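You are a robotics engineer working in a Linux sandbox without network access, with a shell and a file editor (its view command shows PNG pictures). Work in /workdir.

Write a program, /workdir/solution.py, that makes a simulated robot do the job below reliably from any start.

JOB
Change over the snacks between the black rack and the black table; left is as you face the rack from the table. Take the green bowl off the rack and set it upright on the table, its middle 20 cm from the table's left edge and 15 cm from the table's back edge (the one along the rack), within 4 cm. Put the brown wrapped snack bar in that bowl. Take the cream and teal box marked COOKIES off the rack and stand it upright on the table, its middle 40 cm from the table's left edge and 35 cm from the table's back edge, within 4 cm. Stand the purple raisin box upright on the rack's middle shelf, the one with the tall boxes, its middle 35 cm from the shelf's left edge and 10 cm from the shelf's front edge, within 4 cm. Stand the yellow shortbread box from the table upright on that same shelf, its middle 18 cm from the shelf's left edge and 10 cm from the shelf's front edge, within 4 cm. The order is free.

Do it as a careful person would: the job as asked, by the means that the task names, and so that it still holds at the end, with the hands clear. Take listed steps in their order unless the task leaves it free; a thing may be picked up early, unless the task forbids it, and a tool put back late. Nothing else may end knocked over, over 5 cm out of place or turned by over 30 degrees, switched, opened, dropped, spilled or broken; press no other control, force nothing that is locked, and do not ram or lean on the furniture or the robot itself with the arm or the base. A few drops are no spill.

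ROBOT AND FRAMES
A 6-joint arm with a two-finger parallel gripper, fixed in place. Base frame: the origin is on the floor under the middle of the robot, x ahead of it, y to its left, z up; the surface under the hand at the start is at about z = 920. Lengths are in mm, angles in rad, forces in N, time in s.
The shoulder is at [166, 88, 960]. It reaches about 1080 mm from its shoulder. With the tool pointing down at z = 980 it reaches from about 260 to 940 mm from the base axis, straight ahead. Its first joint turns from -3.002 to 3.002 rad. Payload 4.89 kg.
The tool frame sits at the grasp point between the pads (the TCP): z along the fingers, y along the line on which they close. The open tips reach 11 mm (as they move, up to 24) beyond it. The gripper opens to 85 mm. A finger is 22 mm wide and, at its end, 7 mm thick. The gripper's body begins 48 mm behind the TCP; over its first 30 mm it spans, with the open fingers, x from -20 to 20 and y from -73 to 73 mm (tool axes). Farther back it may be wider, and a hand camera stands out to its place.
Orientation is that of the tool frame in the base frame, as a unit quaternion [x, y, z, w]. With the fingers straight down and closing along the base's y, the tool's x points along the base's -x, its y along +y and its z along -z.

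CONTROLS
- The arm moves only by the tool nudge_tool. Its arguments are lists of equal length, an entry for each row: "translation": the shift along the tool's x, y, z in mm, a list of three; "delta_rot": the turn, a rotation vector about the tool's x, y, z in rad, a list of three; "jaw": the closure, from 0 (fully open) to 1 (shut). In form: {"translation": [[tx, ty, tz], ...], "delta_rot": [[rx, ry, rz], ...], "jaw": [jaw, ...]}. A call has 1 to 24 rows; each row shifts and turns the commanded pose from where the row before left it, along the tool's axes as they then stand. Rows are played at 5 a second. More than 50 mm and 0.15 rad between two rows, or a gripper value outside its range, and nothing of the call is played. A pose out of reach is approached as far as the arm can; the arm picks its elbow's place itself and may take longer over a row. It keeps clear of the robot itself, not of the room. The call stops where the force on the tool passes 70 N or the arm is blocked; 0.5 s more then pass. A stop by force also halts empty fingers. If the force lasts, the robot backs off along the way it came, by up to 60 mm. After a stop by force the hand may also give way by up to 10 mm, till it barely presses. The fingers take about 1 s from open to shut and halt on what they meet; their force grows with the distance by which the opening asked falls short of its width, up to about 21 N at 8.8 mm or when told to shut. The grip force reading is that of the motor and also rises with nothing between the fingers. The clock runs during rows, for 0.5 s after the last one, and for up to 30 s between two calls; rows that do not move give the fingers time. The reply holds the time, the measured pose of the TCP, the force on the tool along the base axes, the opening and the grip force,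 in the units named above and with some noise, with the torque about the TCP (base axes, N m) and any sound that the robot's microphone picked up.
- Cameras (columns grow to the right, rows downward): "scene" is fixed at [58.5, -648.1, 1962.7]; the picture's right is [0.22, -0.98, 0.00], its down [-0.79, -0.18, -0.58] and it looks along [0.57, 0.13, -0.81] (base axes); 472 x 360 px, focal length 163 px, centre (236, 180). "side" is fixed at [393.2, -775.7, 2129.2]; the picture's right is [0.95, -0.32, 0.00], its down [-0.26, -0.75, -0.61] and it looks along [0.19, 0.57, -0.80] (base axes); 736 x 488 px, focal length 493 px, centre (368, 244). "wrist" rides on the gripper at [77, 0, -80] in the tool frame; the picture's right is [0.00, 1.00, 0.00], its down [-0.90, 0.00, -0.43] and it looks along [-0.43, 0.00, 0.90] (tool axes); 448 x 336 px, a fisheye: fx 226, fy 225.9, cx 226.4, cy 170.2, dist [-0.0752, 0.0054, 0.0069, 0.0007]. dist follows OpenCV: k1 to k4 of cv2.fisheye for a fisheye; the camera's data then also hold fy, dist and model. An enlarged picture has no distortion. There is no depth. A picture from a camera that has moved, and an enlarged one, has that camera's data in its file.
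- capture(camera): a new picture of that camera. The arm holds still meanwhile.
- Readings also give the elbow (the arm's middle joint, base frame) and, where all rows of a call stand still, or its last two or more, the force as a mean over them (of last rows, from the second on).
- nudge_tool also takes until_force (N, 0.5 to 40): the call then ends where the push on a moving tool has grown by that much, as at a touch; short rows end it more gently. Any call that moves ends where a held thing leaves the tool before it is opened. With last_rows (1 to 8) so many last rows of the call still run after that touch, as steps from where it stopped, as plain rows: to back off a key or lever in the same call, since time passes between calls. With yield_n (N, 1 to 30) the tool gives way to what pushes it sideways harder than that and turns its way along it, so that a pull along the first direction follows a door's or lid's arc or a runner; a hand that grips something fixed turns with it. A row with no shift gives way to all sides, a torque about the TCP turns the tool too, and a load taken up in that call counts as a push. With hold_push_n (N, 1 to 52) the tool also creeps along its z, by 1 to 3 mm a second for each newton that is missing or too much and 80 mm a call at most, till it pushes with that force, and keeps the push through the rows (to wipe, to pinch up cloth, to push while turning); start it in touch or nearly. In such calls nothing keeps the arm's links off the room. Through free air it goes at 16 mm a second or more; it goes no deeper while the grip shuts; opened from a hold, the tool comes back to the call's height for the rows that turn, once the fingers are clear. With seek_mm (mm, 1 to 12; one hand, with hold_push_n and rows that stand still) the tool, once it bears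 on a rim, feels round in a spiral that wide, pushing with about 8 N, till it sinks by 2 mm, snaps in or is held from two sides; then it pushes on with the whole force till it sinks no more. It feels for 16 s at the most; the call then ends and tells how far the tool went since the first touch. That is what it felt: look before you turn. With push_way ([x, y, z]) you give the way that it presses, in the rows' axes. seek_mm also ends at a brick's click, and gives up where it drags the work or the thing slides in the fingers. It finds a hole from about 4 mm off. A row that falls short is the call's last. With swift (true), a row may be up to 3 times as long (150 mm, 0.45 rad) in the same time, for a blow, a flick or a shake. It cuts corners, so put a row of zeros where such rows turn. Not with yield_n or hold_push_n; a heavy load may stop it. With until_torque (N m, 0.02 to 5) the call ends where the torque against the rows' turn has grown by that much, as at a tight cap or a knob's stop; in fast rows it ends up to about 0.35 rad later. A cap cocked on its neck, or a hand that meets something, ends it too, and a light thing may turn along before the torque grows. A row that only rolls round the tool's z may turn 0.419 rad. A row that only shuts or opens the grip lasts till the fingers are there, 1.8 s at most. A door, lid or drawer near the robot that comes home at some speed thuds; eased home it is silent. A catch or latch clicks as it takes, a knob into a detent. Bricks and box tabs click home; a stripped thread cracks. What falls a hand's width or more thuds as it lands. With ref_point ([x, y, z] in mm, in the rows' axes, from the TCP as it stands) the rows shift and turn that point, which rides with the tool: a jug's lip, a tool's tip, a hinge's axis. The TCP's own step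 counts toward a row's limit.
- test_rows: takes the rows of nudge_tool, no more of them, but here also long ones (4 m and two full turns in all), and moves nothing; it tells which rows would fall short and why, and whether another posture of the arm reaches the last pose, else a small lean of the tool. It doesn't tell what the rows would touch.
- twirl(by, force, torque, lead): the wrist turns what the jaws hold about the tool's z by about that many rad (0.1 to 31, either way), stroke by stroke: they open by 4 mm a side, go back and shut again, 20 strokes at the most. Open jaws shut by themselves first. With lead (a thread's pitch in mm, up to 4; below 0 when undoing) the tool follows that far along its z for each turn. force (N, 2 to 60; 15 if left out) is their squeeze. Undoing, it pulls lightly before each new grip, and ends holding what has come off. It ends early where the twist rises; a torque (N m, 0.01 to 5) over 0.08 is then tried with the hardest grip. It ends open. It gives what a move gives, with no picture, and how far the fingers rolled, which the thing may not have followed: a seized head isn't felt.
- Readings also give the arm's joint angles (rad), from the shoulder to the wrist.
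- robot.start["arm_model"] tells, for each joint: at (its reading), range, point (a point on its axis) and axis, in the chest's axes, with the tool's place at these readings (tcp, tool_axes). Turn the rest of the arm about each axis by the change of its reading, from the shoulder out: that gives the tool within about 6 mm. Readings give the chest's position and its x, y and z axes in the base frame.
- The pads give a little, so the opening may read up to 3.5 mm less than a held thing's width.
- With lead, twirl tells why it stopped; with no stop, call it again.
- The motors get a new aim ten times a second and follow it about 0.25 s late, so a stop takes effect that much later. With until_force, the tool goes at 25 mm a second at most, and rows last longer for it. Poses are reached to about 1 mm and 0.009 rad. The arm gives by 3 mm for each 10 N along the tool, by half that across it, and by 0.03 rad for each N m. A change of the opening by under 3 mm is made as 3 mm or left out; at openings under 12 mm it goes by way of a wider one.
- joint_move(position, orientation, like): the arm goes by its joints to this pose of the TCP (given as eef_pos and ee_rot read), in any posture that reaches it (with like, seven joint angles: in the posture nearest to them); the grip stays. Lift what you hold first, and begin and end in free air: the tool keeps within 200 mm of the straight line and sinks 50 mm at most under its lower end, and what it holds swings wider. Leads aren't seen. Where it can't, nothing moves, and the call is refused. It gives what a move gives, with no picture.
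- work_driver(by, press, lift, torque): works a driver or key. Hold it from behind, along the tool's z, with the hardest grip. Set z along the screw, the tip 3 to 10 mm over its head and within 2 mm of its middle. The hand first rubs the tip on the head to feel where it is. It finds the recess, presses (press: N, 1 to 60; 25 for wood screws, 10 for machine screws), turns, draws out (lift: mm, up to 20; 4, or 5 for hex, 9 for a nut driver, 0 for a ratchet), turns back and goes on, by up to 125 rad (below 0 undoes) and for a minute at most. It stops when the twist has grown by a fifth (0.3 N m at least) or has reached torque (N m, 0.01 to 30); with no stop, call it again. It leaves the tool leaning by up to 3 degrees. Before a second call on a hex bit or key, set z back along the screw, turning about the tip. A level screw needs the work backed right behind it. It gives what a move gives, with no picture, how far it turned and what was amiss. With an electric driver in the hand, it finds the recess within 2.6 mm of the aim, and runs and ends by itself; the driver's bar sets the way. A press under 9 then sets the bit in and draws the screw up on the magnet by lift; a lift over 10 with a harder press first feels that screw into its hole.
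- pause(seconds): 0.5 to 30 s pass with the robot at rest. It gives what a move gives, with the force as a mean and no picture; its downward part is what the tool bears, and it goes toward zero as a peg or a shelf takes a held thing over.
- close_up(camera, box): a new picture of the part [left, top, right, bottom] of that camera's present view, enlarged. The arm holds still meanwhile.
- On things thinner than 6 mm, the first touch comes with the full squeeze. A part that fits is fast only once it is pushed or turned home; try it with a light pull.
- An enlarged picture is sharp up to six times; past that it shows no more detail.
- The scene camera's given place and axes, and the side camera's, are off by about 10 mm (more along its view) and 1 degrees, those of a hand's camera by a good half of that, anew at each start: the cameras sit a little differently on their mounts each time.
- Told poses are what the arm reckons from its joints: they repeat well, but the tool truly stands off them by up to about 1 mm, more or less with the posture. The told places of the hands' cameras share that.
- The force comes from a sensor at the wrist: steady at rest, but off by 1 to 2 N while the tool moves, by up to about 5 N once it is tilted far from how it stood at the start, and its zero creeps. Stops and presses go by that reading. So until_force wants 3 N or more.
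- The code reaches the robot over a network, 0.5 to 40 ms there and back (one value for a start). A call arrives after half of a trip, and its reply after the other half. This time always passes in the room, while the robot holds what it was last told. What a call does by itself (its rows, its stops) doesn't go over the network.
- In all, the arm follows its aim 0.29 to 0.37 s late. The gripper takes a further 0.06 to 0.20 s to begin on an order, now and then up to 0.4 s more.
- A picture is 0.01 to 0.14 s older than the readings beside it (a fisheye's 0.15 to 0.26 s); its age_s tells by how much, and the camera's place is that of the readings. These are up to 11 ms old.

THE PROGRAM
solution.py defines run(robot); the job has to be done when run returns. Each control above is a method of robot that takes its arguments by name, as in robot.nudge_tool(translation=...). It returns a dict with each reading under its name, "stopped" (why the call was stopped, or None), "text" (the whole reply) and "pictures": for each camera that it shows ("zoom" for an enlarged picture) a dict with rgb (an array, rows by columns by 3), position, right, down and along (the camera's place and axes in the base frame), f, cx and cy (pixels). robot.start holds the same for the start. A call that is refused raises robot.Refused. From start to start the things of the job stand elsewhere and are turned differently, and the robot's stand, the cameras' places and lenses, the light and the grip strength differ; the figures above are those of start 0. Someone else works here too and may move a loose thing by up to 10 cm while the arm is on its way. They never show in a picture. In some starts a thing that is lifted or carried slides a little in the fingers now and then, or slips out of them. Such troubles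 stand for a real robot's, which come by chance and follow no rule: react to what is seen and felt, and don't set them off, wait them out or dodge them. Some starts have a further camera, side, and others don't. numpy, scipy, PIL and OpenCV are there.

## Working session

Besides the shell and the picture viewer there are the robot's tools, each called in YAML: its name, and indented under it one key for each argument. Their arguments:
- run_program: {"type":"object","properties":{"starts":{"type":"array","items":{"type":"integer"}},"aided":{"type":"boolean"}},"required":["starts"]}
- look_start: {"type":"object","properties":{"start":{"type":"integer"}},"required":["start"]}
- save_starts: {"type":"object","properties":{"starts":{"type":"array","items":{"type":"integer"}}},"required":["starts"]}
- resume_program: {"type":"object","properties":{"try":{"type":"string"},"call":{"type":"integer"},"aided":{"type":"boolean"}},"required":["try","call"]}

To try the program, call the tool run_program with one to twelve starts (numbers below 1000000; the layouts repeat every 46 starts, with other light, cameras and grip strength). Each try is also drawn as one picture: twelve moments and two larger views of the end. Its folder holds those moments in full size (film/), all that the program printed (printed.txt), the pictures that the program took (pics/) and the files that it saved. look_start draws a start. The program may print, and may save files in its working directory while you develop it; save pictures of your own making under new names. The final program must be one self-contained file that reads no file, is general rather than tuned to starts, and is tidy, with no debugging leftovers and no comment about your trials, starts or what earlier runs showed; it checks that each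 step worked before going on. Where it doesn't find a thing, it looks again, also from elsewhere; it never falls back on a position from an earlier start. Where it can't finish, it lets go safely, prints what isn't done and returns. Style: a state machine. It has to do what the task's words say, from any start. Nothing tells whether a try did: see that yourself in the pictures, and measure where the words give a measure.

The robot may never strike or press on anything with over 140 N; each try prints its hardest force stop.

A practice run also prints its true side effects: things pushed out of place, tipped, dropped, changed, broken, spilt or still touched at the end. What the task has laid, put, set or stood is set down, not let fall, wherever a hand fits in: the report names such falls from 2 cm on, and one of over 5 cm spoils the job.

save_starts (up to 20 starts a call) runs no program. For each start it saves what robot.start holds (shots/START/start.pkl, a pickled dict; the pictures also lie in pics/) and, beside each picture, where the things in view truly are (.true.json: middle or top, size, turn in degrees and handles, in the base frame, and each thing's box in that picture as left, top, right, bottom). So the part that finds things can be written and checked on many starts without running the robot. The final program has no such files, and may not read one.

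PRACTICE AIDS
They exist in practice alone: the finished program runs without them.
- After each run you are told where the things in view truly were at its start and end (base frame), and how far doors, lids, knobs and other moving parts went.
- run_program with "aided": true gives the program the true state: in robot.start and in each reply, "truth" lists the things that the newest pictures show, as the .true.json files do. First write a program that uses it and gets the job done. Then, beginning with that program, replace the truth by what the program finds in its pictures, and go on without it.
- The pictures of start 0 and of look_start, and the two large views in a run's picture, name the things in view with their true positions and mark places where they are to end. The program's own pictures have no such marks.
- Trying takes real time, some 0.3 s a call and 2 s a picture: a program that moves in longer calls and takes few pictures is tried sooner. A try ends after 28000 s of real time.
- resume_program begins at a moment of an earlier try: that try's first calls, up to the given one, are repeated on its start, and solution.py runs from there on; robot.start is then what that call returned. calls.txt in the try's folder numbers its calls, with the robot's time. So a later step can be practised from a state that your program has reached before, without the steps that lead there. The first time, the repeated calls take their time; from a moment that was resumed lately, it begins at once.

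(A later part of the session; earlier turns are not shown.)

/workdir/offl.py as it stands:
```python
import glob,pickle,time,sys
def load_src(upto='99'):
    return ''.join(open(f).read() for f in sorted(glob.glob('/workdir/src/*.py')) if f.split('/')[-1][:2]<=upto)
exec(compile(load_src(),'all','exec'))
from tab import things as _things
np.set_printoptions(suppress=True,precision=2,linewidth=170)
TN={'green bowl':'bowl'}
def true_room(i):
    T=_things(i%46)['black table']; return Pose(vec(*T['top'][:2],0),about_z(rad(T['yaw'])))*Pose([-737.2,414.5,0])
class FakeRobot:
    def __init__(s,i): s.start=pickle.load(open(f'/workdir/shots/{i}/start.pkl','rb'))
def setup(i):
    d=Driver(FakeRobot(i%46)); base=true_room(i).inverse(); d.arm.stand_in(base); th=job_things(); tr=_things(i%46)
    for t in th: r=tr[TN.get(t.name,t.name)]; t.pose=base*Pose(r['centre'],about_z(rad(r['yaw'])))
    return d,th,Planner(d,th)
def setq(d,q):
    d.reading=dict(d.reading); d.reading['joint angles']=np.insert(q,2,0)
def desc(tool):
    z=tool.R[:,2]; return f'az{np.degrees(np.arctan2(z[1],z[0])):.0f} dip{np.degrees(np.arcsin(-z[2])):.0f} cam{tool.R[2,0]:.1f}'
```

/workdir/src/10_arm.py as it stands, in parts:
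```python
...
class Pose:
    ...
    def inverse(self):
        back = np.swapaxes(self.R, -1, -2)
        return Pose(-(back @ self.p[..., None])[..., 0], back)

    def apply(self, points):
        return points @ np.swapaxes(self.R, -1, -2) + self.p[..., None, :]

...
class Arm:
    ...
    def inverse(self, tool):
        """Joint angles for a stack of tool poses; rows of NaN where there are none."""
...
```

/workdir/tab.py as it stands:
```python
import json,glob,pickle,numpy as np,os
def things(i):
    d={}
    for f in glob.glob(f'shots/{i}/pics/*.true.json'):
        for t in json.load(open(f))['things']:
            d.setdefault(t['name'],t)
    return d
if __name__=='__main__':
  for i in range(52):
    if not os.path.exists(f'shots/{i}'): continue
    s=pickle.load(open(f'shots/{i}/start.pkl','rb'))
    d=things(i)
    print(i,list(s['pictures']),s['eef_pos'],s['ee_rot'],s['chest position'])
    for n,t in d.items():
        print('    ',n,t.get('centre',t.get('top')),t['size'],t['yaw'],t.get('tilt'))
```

```bash
cd /workdir; export OMP_NUM_THREADS=1 OPENBLAS_NUM_THREADS=1; (python p1.py 'range(0,46,2)' > o1.txt 2>&1 &) ; python p1.py 'range(1,46,2)' > o2.txt 2>&1; sleep 15; cat o1.txt o2.txt | sort -n | sed 's/ [0-9]*s\]/]/g'
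```

```text
0: [green 0+14 d62] [cooki 30+5 sk8 d21] [short 11+8 sk8 d45] [raisi 2+7 sk0 d21] [snack 0+27 sk0 d90] 25s
d15] [snack 4+31 sk0 d75] 10s
1: [green 28+15 d42] [cookiPINCH 45+26 sk-38 d20] [cooki 16+4 sk8 d45] [short 8+7 sk0 d45] [raisi 4+5 sk0 d30] [snack 0+27 sk0 d90] 10s
2: [green 5+15 d62] [cooki 27+4 sk0 d24] [short 17+29 sk-16 d50] [raisi 2+5 sk0 d21] [snack 0+26 sk0 d90] 6s
3: [green 5+15 d62] [cooki 26+5 sk0 d24] [short 8+8 sk0 d45] [raisi 2+5 sk0 d24] [snack 0+27 sk0 d90] 7s
4: [green 23+15 d45] [cookiPINCH 63+24 sk-48 d12] [cooki 16+4 sk8 d45] [short 8+8 sk0 d45] [raisi 3+6 sk0 d27] [snack 19+28 sk10 d65] 12s
5: [green 18+15 d48] [cooki 26+5 sk0 d21] [short 11+8 sk-8 d45] [raisi 2+6 sk0 d12] [snack 0+27 sk0 d90] 6s
6: [green 28+15 d42] [cooki 26+6 sk0 d24] [short 11+8 sk-8 d45] [raisi 3+5 sk-0 d30] [snack 0+26 sk0 d90] 8s
7: [green 5+15 d62] [cooki 25+5 sk0 d40] [short 25+8 sk-16 d45] [raisi 3+5 sk0 d30] [snack 0+27 sk0 d90] 10s
8: [green 0+14 d62] [cooki 26+7 sk0 d24] [short 10+7 sk0 d45] [raisi 2+6 sk0 d21] [snack 0+29 sk0 d90] 6s
9: [green 5+15 d62] [cooki 68+5 sk24 d21] [short 8+9 sk0 d45] [raisi 19+11 sk16 d35] [snack 0+28 sk0 d90] 11s
10: [green 28+15 d42] [cooki NO1: [greenPARK 28+32 d42] [greenPARK 6+29 d62] [greenPARK 6+29 d62] [greenPARK 6+29 d62] [greenPARK 6+29 d62] [greenPARK 6+29 d62] [greenPARK 6+29 d62] [greenPARK 6+29 d62] [greenPARK 6+29 d62] 377s
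11: [green 5+15 d62] [cooki 26+4 sk0 d24] [short 8+8 sk0 d45] [raisi 3+5 sk0 d30] [snack 0+29 sk0 d90] 9s
13: [green 0+14 d62] [cooki 32+8 sk-8 d12] [short 30+41 sk16 d50] [raisi 2+6 sk0 d21] [snack 10+29 sk0 d75] 7s
14: [green 14+15 d52] [cooki 26+5 sk0 d21] [short 8+8 sk0 d45] [raisi 3+5 sk0 d30] [snack 0+28 sk0 d90] 12s
15: [green 18+15 d48] [cooki 31+5 sk-8 d18] [short 8+8 sk0 d45] [raisi 2+6 sk0 d24] [snack 0+28 sk0 d90] 6s
16: [green 2+14 d62] [cookiPINCH 30+30 sk-22 d15] [cooki 16+4 sk8 d45] [short 12+8 sk8 d45] [raisi 3+5 sk0 d30] [snack 0+27 sk-0 d90] 8s
17: [green 9+15 d59] [cookiPINCH 45+30 sk-37 d18] [cooki 16+4 sk8 d45] [short 8+8 sk0 d45] [raisi 2+5 sk0 d18] [snack 0+26 sk0 d90] 7s
18: [green 4+14 d62] [cookiPINCH 64+31 sk48 d22] [cooki 16+4 sk8 d45] [short 8+8 sk0 d45] [raisi 2+6 sk0 d21] [snack 0+27 sk0 d90] 7s
19: [green 5+15 d62] [cooki 26+5 sk0 d24] [short 10+8 sk0 d45] [raisi 2+5 sk0 d24] [snack 0+30 sk0 d90] 8s
20: [green 0+14 d62] [cooki 11+4 sk0 d50] [short 8+10 sk0 d45] [raisi 11+9 sk-8 d35] [snack 0+29 sk0 d90] 7s
21: [green 5+15 d62] [cookiPINCH 36+24 sk-30 d18] [cooki 16+4 sk8 d45] [short 8+8 sk0 d45] [raisi 13+6 sk16 d30] [snack 0+27 sk0 d90] 12s
22: [green 5+15 d62] [cookiPINCH 37+18 sk-33 d22] [cooki 16+5 sk8 d45] [short 8+9 sk0 d45] [raisi 2+5 sk0 d24] [snack 14+27 sk-10 d75] 8s
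23: [green 5+14 d62] [cooki 27+4 sk0 d24] [short 8+8 sk0 d45] [raisi 2+6 sk0 d18] [snack 0+28 sk0 d90] 6s
24: [green 7+14 d59] [cooki 26+6 sk0 d24] [short 8+7 sk-0 d45] [raisi 2+6 sk0 d21] [snack 4+30 sk0 d75] 6s
25: [green 6+14 d62] [cooki 28+6 sk0 d24] [short 8+9 sk0 d45] [raisi 3+5 sk-0 d27] [snack 19+32 sk10 d75] 10s
26: [green 23+15 d45] [cooki 26+5 sk0 d24] [short 8+9 sk0 d45] [raisi 2+5 sk0 d15] [snack 0+26 sk0 d90] 8s
27: [green 29+15 d42] [cooki NO] [short 8+8 sk0 d45] [cookiPINCH 83+25 sk-52 d12] [cooki 16+4 sk8 d45] [raisi 5+5 sk8 d30] [snack 0+27 sk0 d90] 23s
28: [green 7+14 d59] [cooki 26+6 sk0 d21] [short 8+7 sk0 d45] [raisi 2+8 sk0 d21] [snack 0+27 sk0 d90] 5s
29: [green 14+15 d52] [cooki 27+4 sk0 d24] [short 8+7 sk0 d45] [raisi 2+5 sk0 d24] [snack 0+28 sk0 d90] 3s
30: [green 10+14 d55] [cooki 36+5 sk-8 d15] [short 8+8 sk0 d45] [raisi 3+5 sk0 d27] [snack 0+27 sk0 d90] 4s
31: [green 5+15 d62] [cooki 24+5 sk0 d40] [short 8+8 sk-0 d45] [raisi 2+6 sk0 d18] [snack 0+27 sk0 d90] 4s
32: [green 5+15 d62] [cooki 27+4 sk0 d24] [short 8+9 sk0 d45] [raisi 2+5 sk0 d24] [snack 0+27 sk0 d90] 8s
33: [green 5+15 d62] [cooki 26+6 sk0 d24] [short 8+8 sk0 d45] [raisi 2+7 sk0 d15] [snack 0+27 sk0 d90] 4s
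34: [green 10+14 d55] [cooki 26+6 sk0 d21] [short 8+8 sk0 d45] [raisi 2+6 sk0 d12] [snack 0+26 sk0 d90] 3s
35: [green 16+14 d52] [cooki 52+7 sk-24 d12] [short 11+8 sk-8 d45] [raisi 13+5 sk-16 d18] [snack 4+30 sk0 d75] 4s
36: [green 7+15 d59] [cookiPINCH 89+32 sk-55 d12] [cooki 17+4 sk8 d45] [short 8+8 sk0 d45] [raisi 2+7 sk0 d21] [snack 47+29 sk20 d65] 4s
37: [green 5+15 d62] [cooki 55+9 sk24 d18] [short 11+41 sk-8 d50] [raisi 2+5 sk0 d24] [snack 27+27 sk10 d65] 4s
38: [green 19+15 d48] [cooki 26+5 sk0 d21] [short 8+8 sk0 d45] [raisi 2+6 sk0 d24] [snack 4+31 sk0 d75] 3s
39: [green 5+15 d62] [cookiPINCH 42+27 sk-35 d15] [cooki 16+4 sk8 d45] [short 8+8 sk0 d45] [raisi 2+5 sk0 d24] [snack 0+28 sk0 d90] 4s
40: [green 5+15 d62] [cooki 26+5 sk0 d24] [short 8+8 sk0 d45] [raisi 10+6 sk8 d24] [snack 0+29 sk0 d90] 4s
41: [green 24+15 d45] [cooki 26+5 sk0 d27] [short 8+8 sk0 d45] [raisi 3+5 sk0 d30] [snack 0+29 sk0 d90] 5s
42: [green 14+15 d52] [cookiPINCH 37+18 sk-33 d22] [cooki 16+5 sk8 d45] [short 8+8 sk0 d45] [raisi 3+5 sk-0 d27] [snack 0+26 sk0 d90] 5s
43: [green 23+15 d45] [cookiPINCH 43+20 sk-38 d20] [cooki 16+4 sk8 d45] [short 8+8 sk0 d45] [raisi 3+5 sk-0 d30] [snack 0+28 sk0 d90] 5s
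44: [green 14+15 d52] [cooki 28+6 sk-8 d18] [short 8+9 sk0 d45] [raisi 2+7 sk0 d18] [snack 0+27 sk0 d90] 4s
45: [green 28+15 d42] [cooki 26+6 sk0 d21] [short 8+8 sk0 d45] [raisi 3+5 sk0 d30] [snack 0+28 sk0 d90] 4s
```

```bash
cd /workdir; cat > sc.py <<'E'
from offl import *
for i in range(52):
    s=pickle.load(open(f'shots/{i}/start.pkl','rb')); p=s['pictures']['scene']; b=true_room(i).inverse()
    pos=b.apply(np.array([p['position']]))[0]; al=b.R@p['along']; hit=pos+al*(1000-pos[2])/al[2]
    print(i,pos.round(),hit.round()[:2],round(p['f']),p['rgb'].shape[:2],list(s['pictures']),np.round(s['joint angles'],2))
print({k:(v if k not in('pictures','text') else None) for k,v in s.items()})
E
python sc.py | cut -c1-900
```

```text
0 [ 220. -817. 1963.] [ 586. -237.] 163 (360, 472) ['scene', 'wrist', 'side'] [-0.88  0.16  0.    0.19  0.36  1.57 -0.87]
1 [ 268. -279. 1960.] [ 148. -189.] 194 (360, 472) ['scene', 'wrist', 'side'] [-0.26 -0.16  0.    1.49  1.34  1.57 -0.27]
2 [ 407. -570. 1651.] [  89. -163.] 158 (360, 472) ['scene', 'wrist', 'side'] [-1.29  0.23  0.    0.08  0.32  1.57 -1.29]
3 [ 302. -467. 1809.] [  46. -279.] 194 (360, 472) ['scene', 'wrist', 'side'] [-1.28  0.25  0.    0.04  0.3   1.57 -1.28]
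4 [-770. -349. 1963.] [  25. -212.] 238 (360, 472) ['scene', 'wrist', 'side'] [ 0.09 -0.04  0.    1.39  1.35  1.57  0.09]
5 [ 234. -746. 1803.] [  87. -199.] 160 (360, 472) ['scene', 'wrist', 'side'] [-0.07  0.15  0.    0.21  0.36  1.57 -0.07]
6 [ 181. -691. 1962.] [ 283. -187.] 193 (360, 472) ['scene', 'wrist', 'side'] [-0.07  0.15  0.    0.21  0.36  1.57 -0.07]
7 [ 118. -891. 1811.] [ -32. -299.] 195 (360, 472) ['scene', 'wrist', 'side'] [ 0.03 -0.06  0.    1.41  1.35  1.57  0.03]
8 [ 284. -796. 1651.] [ 226. -354.] 172 (360, 472) ['scene', 'wrist', 'side'] [-0.18 -0.13  0.    1.47  1.34  1.57 -0.18]
9 [ 303. -367. 1809.] [ 126. -145.] 193 (360, 472) ['scene', 'wrist', 'side'] [ 0.07 -0.35  0.    1.63  1.28  1.57  0.08]
10 [  10. -859. 1803.] [  62. -234.] 179 (360, 472) ['scene', 'wrist', 'side'] [-0.93  0.17  0.    0.18  0.35  1.57 -0.93]
11 [ 302. -514. 1810.] [ 14. -52.] 166 (360, 472) ['scene', 'wrist', 'side'] [0.14 0.18 0.   0.17 0.35 1.57 0.14]
12 [ 166. -815. 1803.] [ 239. -175.] 173 (360, 472) ['scene', 'wrist', 'side'] [0.02 0.16 0.   0.19 0.36 1.57 0.02]
13 [ 284. -796. 1963.] [ 202. -126.] 210 (360, 472) ['scene', 'wrist', 'side'] [0.04 0.16 0.   0.19 0.35 1.57 0.04]
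14 [ 507. -570. 1811.] [ 185. -106.] 244 (360, 472) ['scene', 'wrist', 'side'] [-0.18 -0.42  0.    1.67  1.25  1.57 -0.18]
15 [-640.   -9. 1658.] [1404. -571.] 193 (360, 472) ['scene', 'wrist', 'side'] [-1.34  0.26  0.    0.04  0.3   1.57 -1.34]
16 [ 178. -691. 1810.] [  80. -277.] 158 (360, 472) ['scene', 'wrist', 'side'] [-0.41  0.14  0.    0.23  0.36  1.57 -0.41]
17 [ 178. -691. 1810.] [  79. -281.] 158 (360, 472) ['scene', 'wrist', 'side'] [-0.13  0.15  0.    0.21  0.36  1.57 -0.14]
18 [ 166. -914. 1652.] [ 246. -256.] 160 (360, 472) ['scene', 'wrist', 'side'] [-1.2   0.23  0.    0.09  0.31  1.57 -1.2 ]
19 [ 162. -816. 1651.] [  -2. -300.] 158 (360, 472) ['scene', 'wrist', 'side'] [0.08 0.17 0.   0.19 0.35 1.57 0.08]
20 [ 354. -414. 1810.] [243. -16.] 158 (360, 472) ['scene', 'wrist', 'side'] [-1.19  0.22  0.    0.1   0.32  1.57 -1.19]
21 [ 407. -569. 1812.] [17. 50.] 159 (360, 472) ['scene', 'wrist', 'side'] [-0.26  0.14  0.    0.22  0.36  1.57 -0.26]
22 [ 227. -543. 1801.] [  53. -199.] 158 (360, 472) ['scene', 'wrist', 'side'] [0.17 0.18 0.   0.17 0.35 1.57 0.17]
23 [ 284. -696. 1651.] [ 229. -209.] 158 (360, 472) ['scene', 'wrist', 'side'] [-1.19  0.22  0.    0.09  0.32  1.57 -1.19]
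24 [ 232. -698. 1802.] [  43. -340.] 167 (360, 472) ['scene', 'wrist', 'side'] [-1.17  0.22  0.    0.1   0.32  1.57 -1.18]
25 [ 163. -816. 1811.] [  34. -214.] 178 (360, 472) ['scene', 'wrist', 'side'] [-0.48  0.14  0.    0.23  0.36  1.57 -0.48]
26 [ 219. -346. 1800.] [ 143. -168.] 158 (360, 472) ['scene', 'wrist', 'side'] [-1.22  0.23  0.    0.08  0.31  1.57 -1.22]
27 [ 512. -670. 1962.] [ 438. -167.] 192 (360, 472) ['scene', 'wrist', 'side'] [-1.06  0.19  0.    0.15  0.34  1.57 -1.06]
28 [  74. -990. 1652.] [ 272. -396.] 187 (360, 472) ['scene', 'wrist', 'side'] [ 0.13 -0.33  0.    1.62  1.29  1.57  0.13]
29 [ 405. -670. 1812.] [-162. -190.] 168 (360, 472) ['scene', 'wrist', 'side'] [-0.17 -0.13  0.    1.47  1.34  1.57 -0.17]
30 [-742.   87. 1656.] [ 392. -607.] 215 (360, 472) ['scene', 'wrist', 'side'] [-0.86  0.16  0.    0.2   0.36  1.57 -0.86]
31 [-640.   -7. 1656.] [ 699. -195.] 181 (360, 472) ['scene', 'wrist', 'side'] [-0.09 -0.1   0.    1.44  1.34  1.57 -0.09]
32 [ 211. -767. 1811.] [-103. -238.] 198 (360, 472) ['scene', 'wrist', 'side'] [-0.8   0.16  0.    0.2   0.36  1.57 -0.8 ]
33 [ 166. -816. 1651.] [ 223. -303.] 158 (360, 472) ['scene', 'wrist', 'side'] [-0.06  0.15  0.    0.21  0.36  1.57 -0.06]
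34 [ 303. -514. 1810.] [103. -63.] 162 (360, 472) ['scene', 'wrist', 'side'] [-0.07  0.15  0.    0.21  0.36  1.57 -0.07]
35 [-970. -352. 1963.] [-210. -503.] 191 (360, 472) ['scene', 'wrist', 'side'] [ 0.05 -0.06  0.    1.4   1.35  1.57  0.05]
36 [  76. -991. 1812.] [ 522. -339.] 181 (360, 472) ['scene', 'wrist', 'side'] [ 0.11 -0.04  0.    1.39  1.35  1.57  0.11]
37 [ 402. -562. 1811.] [74. 18.] 163 (360, 472) ['scene', 'wrist', 'side'] [0.22 0.19 0.   0.16 0.34 1.57 0.22]
38 [ 177. -592. 1961.] [ -11. -234.] 190 (360, 472) ['scene', 'wrist', 'side'] [-1.3   0.26  0.    0.04  0.3   1.57 -1.29]
39 [ 283. -747. 1810.] [ 117. -246.] 177 (360, 472) ['scene', 'wrist', 'side'] [-0.79  0.16  0.    0.2   0.36  1.57 -0.79]
40 [ 336. -644. 1812.] [348. 151.] 158 (360, 472) ['scene', 'wrist', 'side'] [-0.55  0.14  0.    0.22  0.36  1.57 -0.55]
41 [ 118. -942. 1962.] [ -53. -329.] 186 (360, 472) ['scene', 'wrist', 'side'] [ 0.21 -0.3   0.    1.6   1.3   1.57  0.21]
42 [ 404. -465. 1810.] [245. -83.] 182 (360, 472) ['scene', 'wrist', 'side'] [-0.18 -0.42  0.    1.67  1.25  1.57 -0.18]
43 [ 209. -818. 1963.] [-253. -299.] 177 (360, 472) ['scene', 'wrist', 'side'] [-1.33  0.26  0.    0.04  0.3   1.57 -1.34]
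44 [ 177. -543. 1801.] [  18. -239.] 158 (360, 472) ['scene', 'wrist', 'side'] [0.13 0.17 0.   0.18 0.35 1.57 0.13]
45 [-823. -444. 1963.] [-317.   27.] 181 (360, 472) ['scene', 'wrist', 'side'] [ 0.16 -0.02  0.    1.37  1.35  1.57  0.16]
46 [ 231. -593. 1961.] [ 343. -210.] 188 (360, 472) ['scene', 'wrist', 'side'] [-0.25  0.14  0.    0.22  0.36  1.57 -0.25]
47 [ 414. -445. 1802.] [  46. -115.] 197 (360, 472) ['scene', 'wrist', 'side'] [-0.26 -0.16  0.    1.49  1.34  1.57 -0.27]
48 [ 406. -569. 1652.] [ -4. -44.] 160 (360, 472) ['scene', 'wrist', 'side'] [-1.07  0.18  0.    0.18  0.35  1.57 -1.07]
49 [-742.   92. 1655.] [ 251. -217.] 196 (360, 472) ['scene', 'wrist', 'side'] [-0.07  0.15  0.    0.21  0.36  1.57 -0.07]
50 [ 364. -177. 1801.] [24.  1.] 158 (360, 472) ['scene', 'wrist', 'side'] [ 0.09 -0.04  0.    1.39  1.35  1.57  0.09]
51 [ 238. -746. 1803.] [ 377. -183.] 158 (360, 472) ['scene', 'wrist', 'side'] [-0.93  0.17  0.    0.18  0.35  1.57 -0.93]
{'stopped': None, 'text': None, 't': 0.0, 'eef_pos': [351.2, -165.4, 1505.0], 'ee_rot': [-0.001, 1.0, -0.001, 0.0], 'wrist_force': [0.0, 0.0, 0.0], 'ft_torque': [0.0, 0.0, 0.0], 'opening': 85.3, 'grasp_force': 0.1, 'joint angles': [-0.929, 0.171, 0.0, 0.18, 0.353, 1.571, -0.93], 'elbow': [109.0, -52.9, 1379.2], 'chest position': [0.1, -0.0, 960.1], 'chest axes': [[1.0, 0.0004, 0.0], [-0.0004, 1.0, 0.0], [0.0, 0.0, 1.0]], 'pictures': None, 'arm_model': {'at': [-0.92817, 0.17034, 0.0, 0.18047, 0.35186, 1.57149, -0.93009], 'range': [[-2.96706, 2.96706], [-1.65806, 1.95477], [0.0, 0.0], [0.03491, 2.86234], [-1.15192, 4.76475], [-2.96706, 2.96706], [-3.05433, 3.05433]], 'point': [[60.0, 0.0, 0.0], [170.5, 82.7, 0.0], [170.5, 82.7, 0.0], [108.8, -53.5, 418.8], [189.6, -161.4, 787.0], [291.2, -85.3, 787.0], [351.2, -165.4, 687.1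]], 'axis': [[0.0, 0.0, 1.0], [0.8005, 0.5993, 0.0], [0.0, 0.0, 0.0
```

```bash
cd /workdir; pkill -f p1.py; for r in runs/008* runs/009*; do echo == $r; cut -c1-230 $r/printed.txt | head -24; done; sed -n '/^def run/,$p' runs/009_start5/solution.py
```

```text
== runs/008_start17
dl,dip [-42.5  15. ] 23.74326057035062 24.898592959933147
pre | op 85.3 gf 0.0 F [-2.62 -2.62 -2.7 ] T [ 0.29 -0.54 -0.  ] | obj [ 483.  153. 1327.] yaw -71 tilt 0 [1265.0, 1389.0] rel [ 1. 32. 97.]
at | op 85.3 gf 0.1 F [-2.9  -2.05 -2.6 ] T [ 0.37 -0.52 -0.  ] | obj [ 483.  153. 1327.] yaw -71 tilt 0 [1265.0, 1389.0] rel [14. 32. 38.]
60 | op 60.1 gf 0.1 F [-3.11 -2.69 -3.  ] T [ 0.36 -0.58  0.01] | obj [ 496.  166. 1327.] yaw -83 tilt 0 [1265.0, 1389.0] rel [ 9. 26. 54.]
45 | op 49.9 gf 2.3 F [-3.25 -3.11 -2.1 ] T [ 0.25 -0.62  0.03] | obj [ 505.  172. 1327.] yaw -92 tilt 0 [1265.0, 1389.0] rel [ 8. 20. 63.]
closed | op 27.3 gf 37.9 F [-2.9  -2.47 -2.7 ] T [ 0.4  -0.57 -0.01] | obj [ 528.  172. 1327.] yaw -114 tilt 0 [1265.0, 1389.0] rel [ 5. -1. 72.]
Traceback (most recent call last):
  File "solution.py", line 477, in run
    x.line(d.tool.shifted(10*UP)); d.hold_still(); x.show('lifted',N)
    ~~~~~~^^^^^^^^^^^^^^^^^^^^^^^
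  File "solution.py", line 453, in line
    path=Space(s.arm,[],85).straight(s.d.tool,tool); st=s.d.follow(path,pace,**k)
                                                        ~~~~~~~~~~^^^^^^^^^^^^^^^
  File "solution.py", line 403, in follow
    tools = self.arm.forward(path)
  File "solution.py", line 182, in forward
    tool = self.links(q)[-1]
           ~~~~~~~~~~^^^
  File "solution.py", line 167, in links
    out, left = heading(q[:, 0] + self.base.yaw), heading(q[:, 0] + self.base.yaw + np.pi / 2)
== runs/008_start21
dl,dip [-32.5  17.5] 40.86200639372115 28.0
pre | op 85.2 gf 0.1 F [ 1.48  3.61 -3.2 ] T [-0.12 -0.31  0.01] | obj [ 479.  148. 1327.] yaw 116 tilt 0 [1265.0, 1389.0] rel [-12.  30. 103.]
at | op 85.2 gf 0.0 F [ 1.41  3.68 -3.1 ] T [-0.11 -0.28  0.02] | obj [ 479.  148. 1327.] yaw 116 tilt 0 [1265.0, 1389.0] rel [ 9. 28. 47.]
60 | op 60.8 gf 1.0 F [ 1.48  2.9  -3.  ] T [-0.15 -0.27  0.01] | obj [ 483.  151. 1327.] yaw 112 tilt 0 [1265.0, 1389.0] rel [ 8. 25. 51.]
45 | op 44.0 gf 2.3 F [ 2.19  4.88 -1.9 ] T [-0.22 -0.29 -0.03] | obj [ 498.  162. 1327.] yaw 95 tilt 0 [1265.0, 1389.0] rel [ 5. 10. 63.]
closed | op 32.8 gf 18.8 F [ 2.05  3.61 -3.1 ] T [-0.16 -0.31  0.04] | obj [ 509.  165. 1327.] yaw 84 tilt 0 [1265.0, 1389.0] rel [ 4.  1. 66.]
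Traceback (most recent call last):
  File "solution.py", line 477, in run
    x.line(d.tool.shifted(10*UP)); d.hold_still(); x.show('lifted',N)
    ~~~~~~^^^^^^^^^^^^^^^^^^^^^^^
  File "solution.py", line 453, in line
    path=Space(s.arm,[],85).straight(s.d.tool,tool); st=s.d.follow(path,pace,**k)
                                                        ~~~~~~~~~~^^^^^^^^^^^^^^^
  File "solution.py", line 403, in follow
    tools = self.arm.forward(path)
  File "solution.py", line 182, in forward
    tool = self.links(q)[-1]
           ~~~~~~~~~~^^^
  File "solution.py", line 167, in links
    out, left = heading(q[:, 0] + self.base.yaw), heading(q[:, 0] + self.base.yaw + np.pi / 2)
== runs/008_start4
dl,dip [-50.   12.5] 8.673265312114946 12.954203370647138
Traceback (most recent call last):
  File "solution.py", line 472, in run
    x.go(pre[k],x.blocks()); x.show('pre',N); x.pic('wrist')
    ~~~~^^^^^^^^^^^^^^^^^^^
  File "solution.py", line 449, in go
    if path is None: raise Trouble('no route')
                     ^^^^^^^^^^^^^^^^^^^^^^^^^
<run_path>.Trouble: no route
== runs/008_start43
dl,dip [-37.5  17.5] 17.575168138706232 28.0
pre | op 85.3 gf 0.0 F [ 2.69  2.12 -5.2 ] T [-0.36 -0.61 -0.01] | obj [ 464.  175. 1327.] yaw -49 tilt 0 [1265.0, 1389.0] rel [-7. 30. 98.]
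at | op 85.3 gf 0.1 F [ 2.9   2.33 -5.3 ] T [-0.39 -0.61 -0.01] | obj [ 464.  175. 1327.] yaw -49 tilt 0 [1265.0, 1389.0] rel [12. 30. 42.]
60 | op 60.3 gf 0.0 F [ 2.76  2.33 -5.1 ] T [-0.38 -0.59  0.01] | obj [ 468.  185. 1327.] yaw -57 tilt 0 [1265.0, 1389.0] rel [ 9. 24. 52.]
45 | op 44.5 gf 2.8 F [ 2.62  2.47 -3.9 ] T [-0.39 -0.61 -0.02] | obj [ 478.  201. 1327.] yaw -73 tilt 0 [1265.0, 1389.0] rel [ 4. 13. 67.]
closed | op 29.9 gf 39.1 F [ 2.26  1.98 -4.9 ] T [-0.44 -0.5   0.03] | obj [ 493.  206. 1327.] yaw -87 tilt 0 [1265.0, 1389.0] rel [ 3. -2. 70.]
Traceback (most recent call last):
  File "solution.py", line 477, in run
    x.line(d.tool.shifted(10*UP)); d.hold_still(); x.show('lifted',N)
    ~~~~~~^^^^^^^^^^^^^^^^^^^^^^^
  File "solution.py", line 453, in line
    path=Space(s.arm,[],85).straight(s.d.tool,tool); st=s.d.follow(path,pace,**k)
                                                        ~~~~~~~~~~^^^^^^^^^^^^^^^
  File "solution.py", line 403, in follow
    tools = self.arm.forward(path)
  File "solution.py", line 182, in forward
    tool = self.links(q)[-1]
           ~~~~~~~~~~^^^
  File "solution.py", line 167, in links
    out, left = heading(q[:, 0] + self.base.yaw), heading(q[:, 0] + self.base.yaw + np.pi / 2)
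== runs/009_start17
empty 0.0 33.3
raisin box  39.0:39.3,0.0 35.8:35.9,0.0 32.6:34.3,9.4 29.4:32.5,17.7
closed | op 32.5 gf 17.7 F [ 0.64 -3.46 -1.  ] T [ 0.36 -0.27 -0.07] | obj [ 237. -367.  987.] yaw 143 tilt 0 [920.0, 1055.0] rel [22.  0. 50.]
weight [-0.64  0.49 -3.1 ]
lifted | op 32.5 gf 17.7 F [-0.49 -2.47 -4.4 ] T [ 0.37 -0.16 -0.05] | obj [ 237. -366. 1027.] yaw 143 tilt 0 [959.0, 1095.0] rel [21.  0. 50.]
shortbread box  48.0:48.1,0.0 44.8:45.2,0.0 41.6:42.4,6.0 38.4:40.8,14.4
closed | op 40.8 gf 14.4 F [-1.56 -2.4   1.7 ] T [-0.28  0.33 -0.04] | obj [ 540. -248.  957.] yaw 90 tilt 0 [920.0, 995.0] rel [18. -0. 51.]
weight [-0.42  0.   -2.4 ]
lifted | op 40.8 gf 13.7 F [-1.98 -2.97 -3.5 ] T [-0.35  0.38 -0.02] | obj [ 541. -249.  997.] yaw 90 tilt 0 [959.0, 1034.0] rel [19. -0. 50.]
snack bar  37.0:37.7,0.1 33.8:33.5,0.2 30.6:33.5,10.7 27.4:33.5,26.1
closed | op 33.5 gf 26.1 F [-0.14 -0.42  1.2 ] T [-0.06  0.01 -0.01] | obj [ 369. -141.  931.] yaw -45 tilt 0 [920.0, 941.0] rel [-1.  0. 16.]
weight [-0.    0.14 -1.9 ]
lifted | op 33.5 gf 25.7 F [-0.42 -0.28 -0.8 ] T [-0.06 -0.01  0.01] | obj [ 369. -141.  970.] yaw -45 tilt 0 [960.0, 981.0] rel [-1.  0. 16.]
== runs/009_start21
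empty 0.0 15.8
raisin box  39.0:40.0,0.1 35.8:36.0,0.0 32.6:34.8,6.1 29.4:34.0,12.1
closed | op 34.0 gf 12.1 F [-0.07  0.35  1.3 ] T [-0.02  0.13  0.01] | obj [ 208. -384.  987.] yaw 31 tilt 0 [920.0, 1055.0] rel [21.  0. 50.]
weight [-0.35  0.07 -3.  ]
lifted | op 34.0 gf 12.3 F [-0.21  0.35 -1.5 ] T [-0.08  0.16  0.03] | obj [ 208. -384. 1027.] yaw 31 tilt 0 [959.0, 1095.0] rel [21.  0. 49.]
STOP stopped in row 4: the force on the tool changed by as much as was asked; the commanded pose now lies on the row's line, as far along as the tool got [-16.06 -33.6   33.8 ]
shortbread box  48.0:49.5,1.2 44.8:46.5,0.4 41.6:43.2,0.3 38.4:40.0,0.1
closed | op 40.0 gf 0.1 F [-0.    3.11  2.  ] T [-0.06  0.08 -0.01] | obj [ 589. -326.  961.] yaw 62 tilt 18 [918.0, 1004.0] rel [ 3. 50. 78.]
weight [-1.34  0.35 -2.3 ]
lifted | op 38.5 gf 0.1 F [ 1.06  2.62 -2.5 ] T [-0.02  0.04  0.04] | obj [ 601. -332.  957.] yaw 62 tilt 0 [920.0, 995.0] rel [-30.  64. 105.]
snack bar  37.0:37.2,0.0 33.8:34.5,0.0 30.6:33.5,6.9 27.4:33.5,19.0
closed | op 33.5 gf 19.0 F [0.21 0.07 0.5 ] T [ 0.02  0.02 -0.03] | obj [ 352. -124.  931.] yaw 148 tilt 0 [920.0, 941.0] rel [-0.  0. 16.]
weight [ 0.14 -0.14 -1.6 ]
lifted | op 33.5 gf 18.8 F [ 0.14 -0.14 -1.  ] T [0.   0.03 0.  ] | obj [ 352. -124.  971.] yaw 148 tilt 0 [960.0, 982.0] rel [-1.  0. 16.]
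== runs/009_start43
empty 0.0 34.6
raisin box  39.0:39.5,0.0 35.8:35.9,1.3 32.6:34.3,9.4 29.4:32.8,18.8
closed | op 32.8 gf 18.8 F [ 0.78  0.21 -3.2 ] T [-0.13 -0.34  0.05] | obj [ 263. -320.  987.] yaw 128 tilt 0 [920.0, 1055.0] rel [21.  0. 49.]
weight [-0.    0.42 -3.6 ]
lifted | op 32.8 gf 19.3 F [ 0.99  0.71 -6.8 ] T [-0.18 -0.38  0.03] | obj [ 263. -320. 1028.] yaw 128 tilt 0 [960.0, 1095.0] rel [21.  0. 49.]
shortbread box  48.0:48.4,0.0 44.8:45.2,0.1 41.6:41.1,0.1 38.4:38.5,0.0
closed | op 38.5 gf 0.0 F [ 2.26  0.99 -3.  ] T [0.3  0.23 0.  ] | obj [ 454. -248.  957.] yaw 93 tilt 0 [920.0, 995.0] rel [ 21. -87.  51.]
weight [-0.07  0.21 -1.  ]
lifted | op 38.5 gf 0.0 F [ 2.47  1.48 -3.9 ] T [0.34 0.27 0.01] | obj [ 454. -248.  957.] yaw 93 tilt 0 [920.0, 995.0] rel [-10. -87.  76.]
skip snack bar [-24.88 -24.77]
== runs/009_start5
empty 0.0 18.1
raisin box  39.0:39.1,0.1 35.8:36.5,0.2 32.6:34.8,5.4 29.4:33.9,11.4
closed | op 33.9 gf 11.4 F [-1.56  0.14  0.7 ] T [ 0.06 -0.11 -0.07] | obj [ 205. -322.  988.] yaw -9 tilt 0 [920.0, 1055.0] rel [20. -0. 48.]
weight [ 0.64 -0.07 -3.6 ]
lifted | op 33.9 gf 11.4 F [-1.34 -0.21 -3.1 ] T [ 0.01 -0.12 -0.04] | obj [ 205. -322. 1028.] yaw -9 tilt 0 [960.0, 1095.0] rel [20.  0. 48.]
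skip shortbread box [-inf -inf -inf -inf]
snack bar  37.0:37.1,0.1 33.8:34.5,0.0 30.6:33.6,6.6 27.4:33.6,12.4
closed | op 33.6 gf 12.4 F [-0.14 -0.28  0.4 ] T [-0.04  0.01  0.01] | obj [ 394. -160.  931.] yaw -37 tilt 0 [920.0, 941.0] rel [-0. -0. 17.]
weight [ 0.28  0.42 -1.4 ]
lifted | op 33.6 gf 13.2 F [ 0.35 -0.07 -1.  ] T [0.03 0.05 0.02] | obj [ 394. -160.  970.] yaw -37 tilt 0 [959.0, 980.0] rel [-1. -0. 17.]
def run(robot):
    x=X(robot); d=x.d; arm=x.arm
    d.set_opening(0); d.hold_still(); print('empty',d.opening,d.reading['grasp_force']); d.set_opening(85); fold(x)
    for N in ('raisin box','shortbread box','snack bar'):
        x.pic('side'); pose,size,_=x.th[N]
        if N=='snack bar': end,dip,roll=grid([0,np.pi],[np.pi/2],[0]); ins,dep=62,-0
        else: end,dip,roll=grid([0,np.pi],[rad(40)],[0,np.pi]); ins,dep=25,20
        az=pose.yaw+end; p=pose.p-heading(az)*(size[0]/2-ins)+UP*(size[2]/2-dep)
        if N=='snack bar': p[:,2]=920+27
        tool=Pose(p,aim(az,dip,roll)); pre=tool.backed(60+0*az); sp=Space(arm,x.blocks(N),85)
        g=np.minimum(sp.gaps_at(tool),sp.gaps_at(pre)); k=np.argmax(g)
        if g[k]<3: print('skip',N,g); continue
        x.go(pre[k],x.blocks()); x.line(tool[k],until_force=6); d.hold_still(); F0=d.force; s=''
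        for o in size[1]+vec(3,-0.2,-3.4,-6.6):
            d.set_opening(o); s+=f' {o:.1f}:{d.opening},{d.reading["grasp_force"]}'
        print(N,s); x.show('closed',N)
        x.line(d.tool.shifted(40*UP)); d.hold_still(5); print('weight',d.force-F0); x.show('lifted',N)
        x.line(d.tool.shifted(-39*UP)); d.set_opening(85,3); x.line(pre[k])
```

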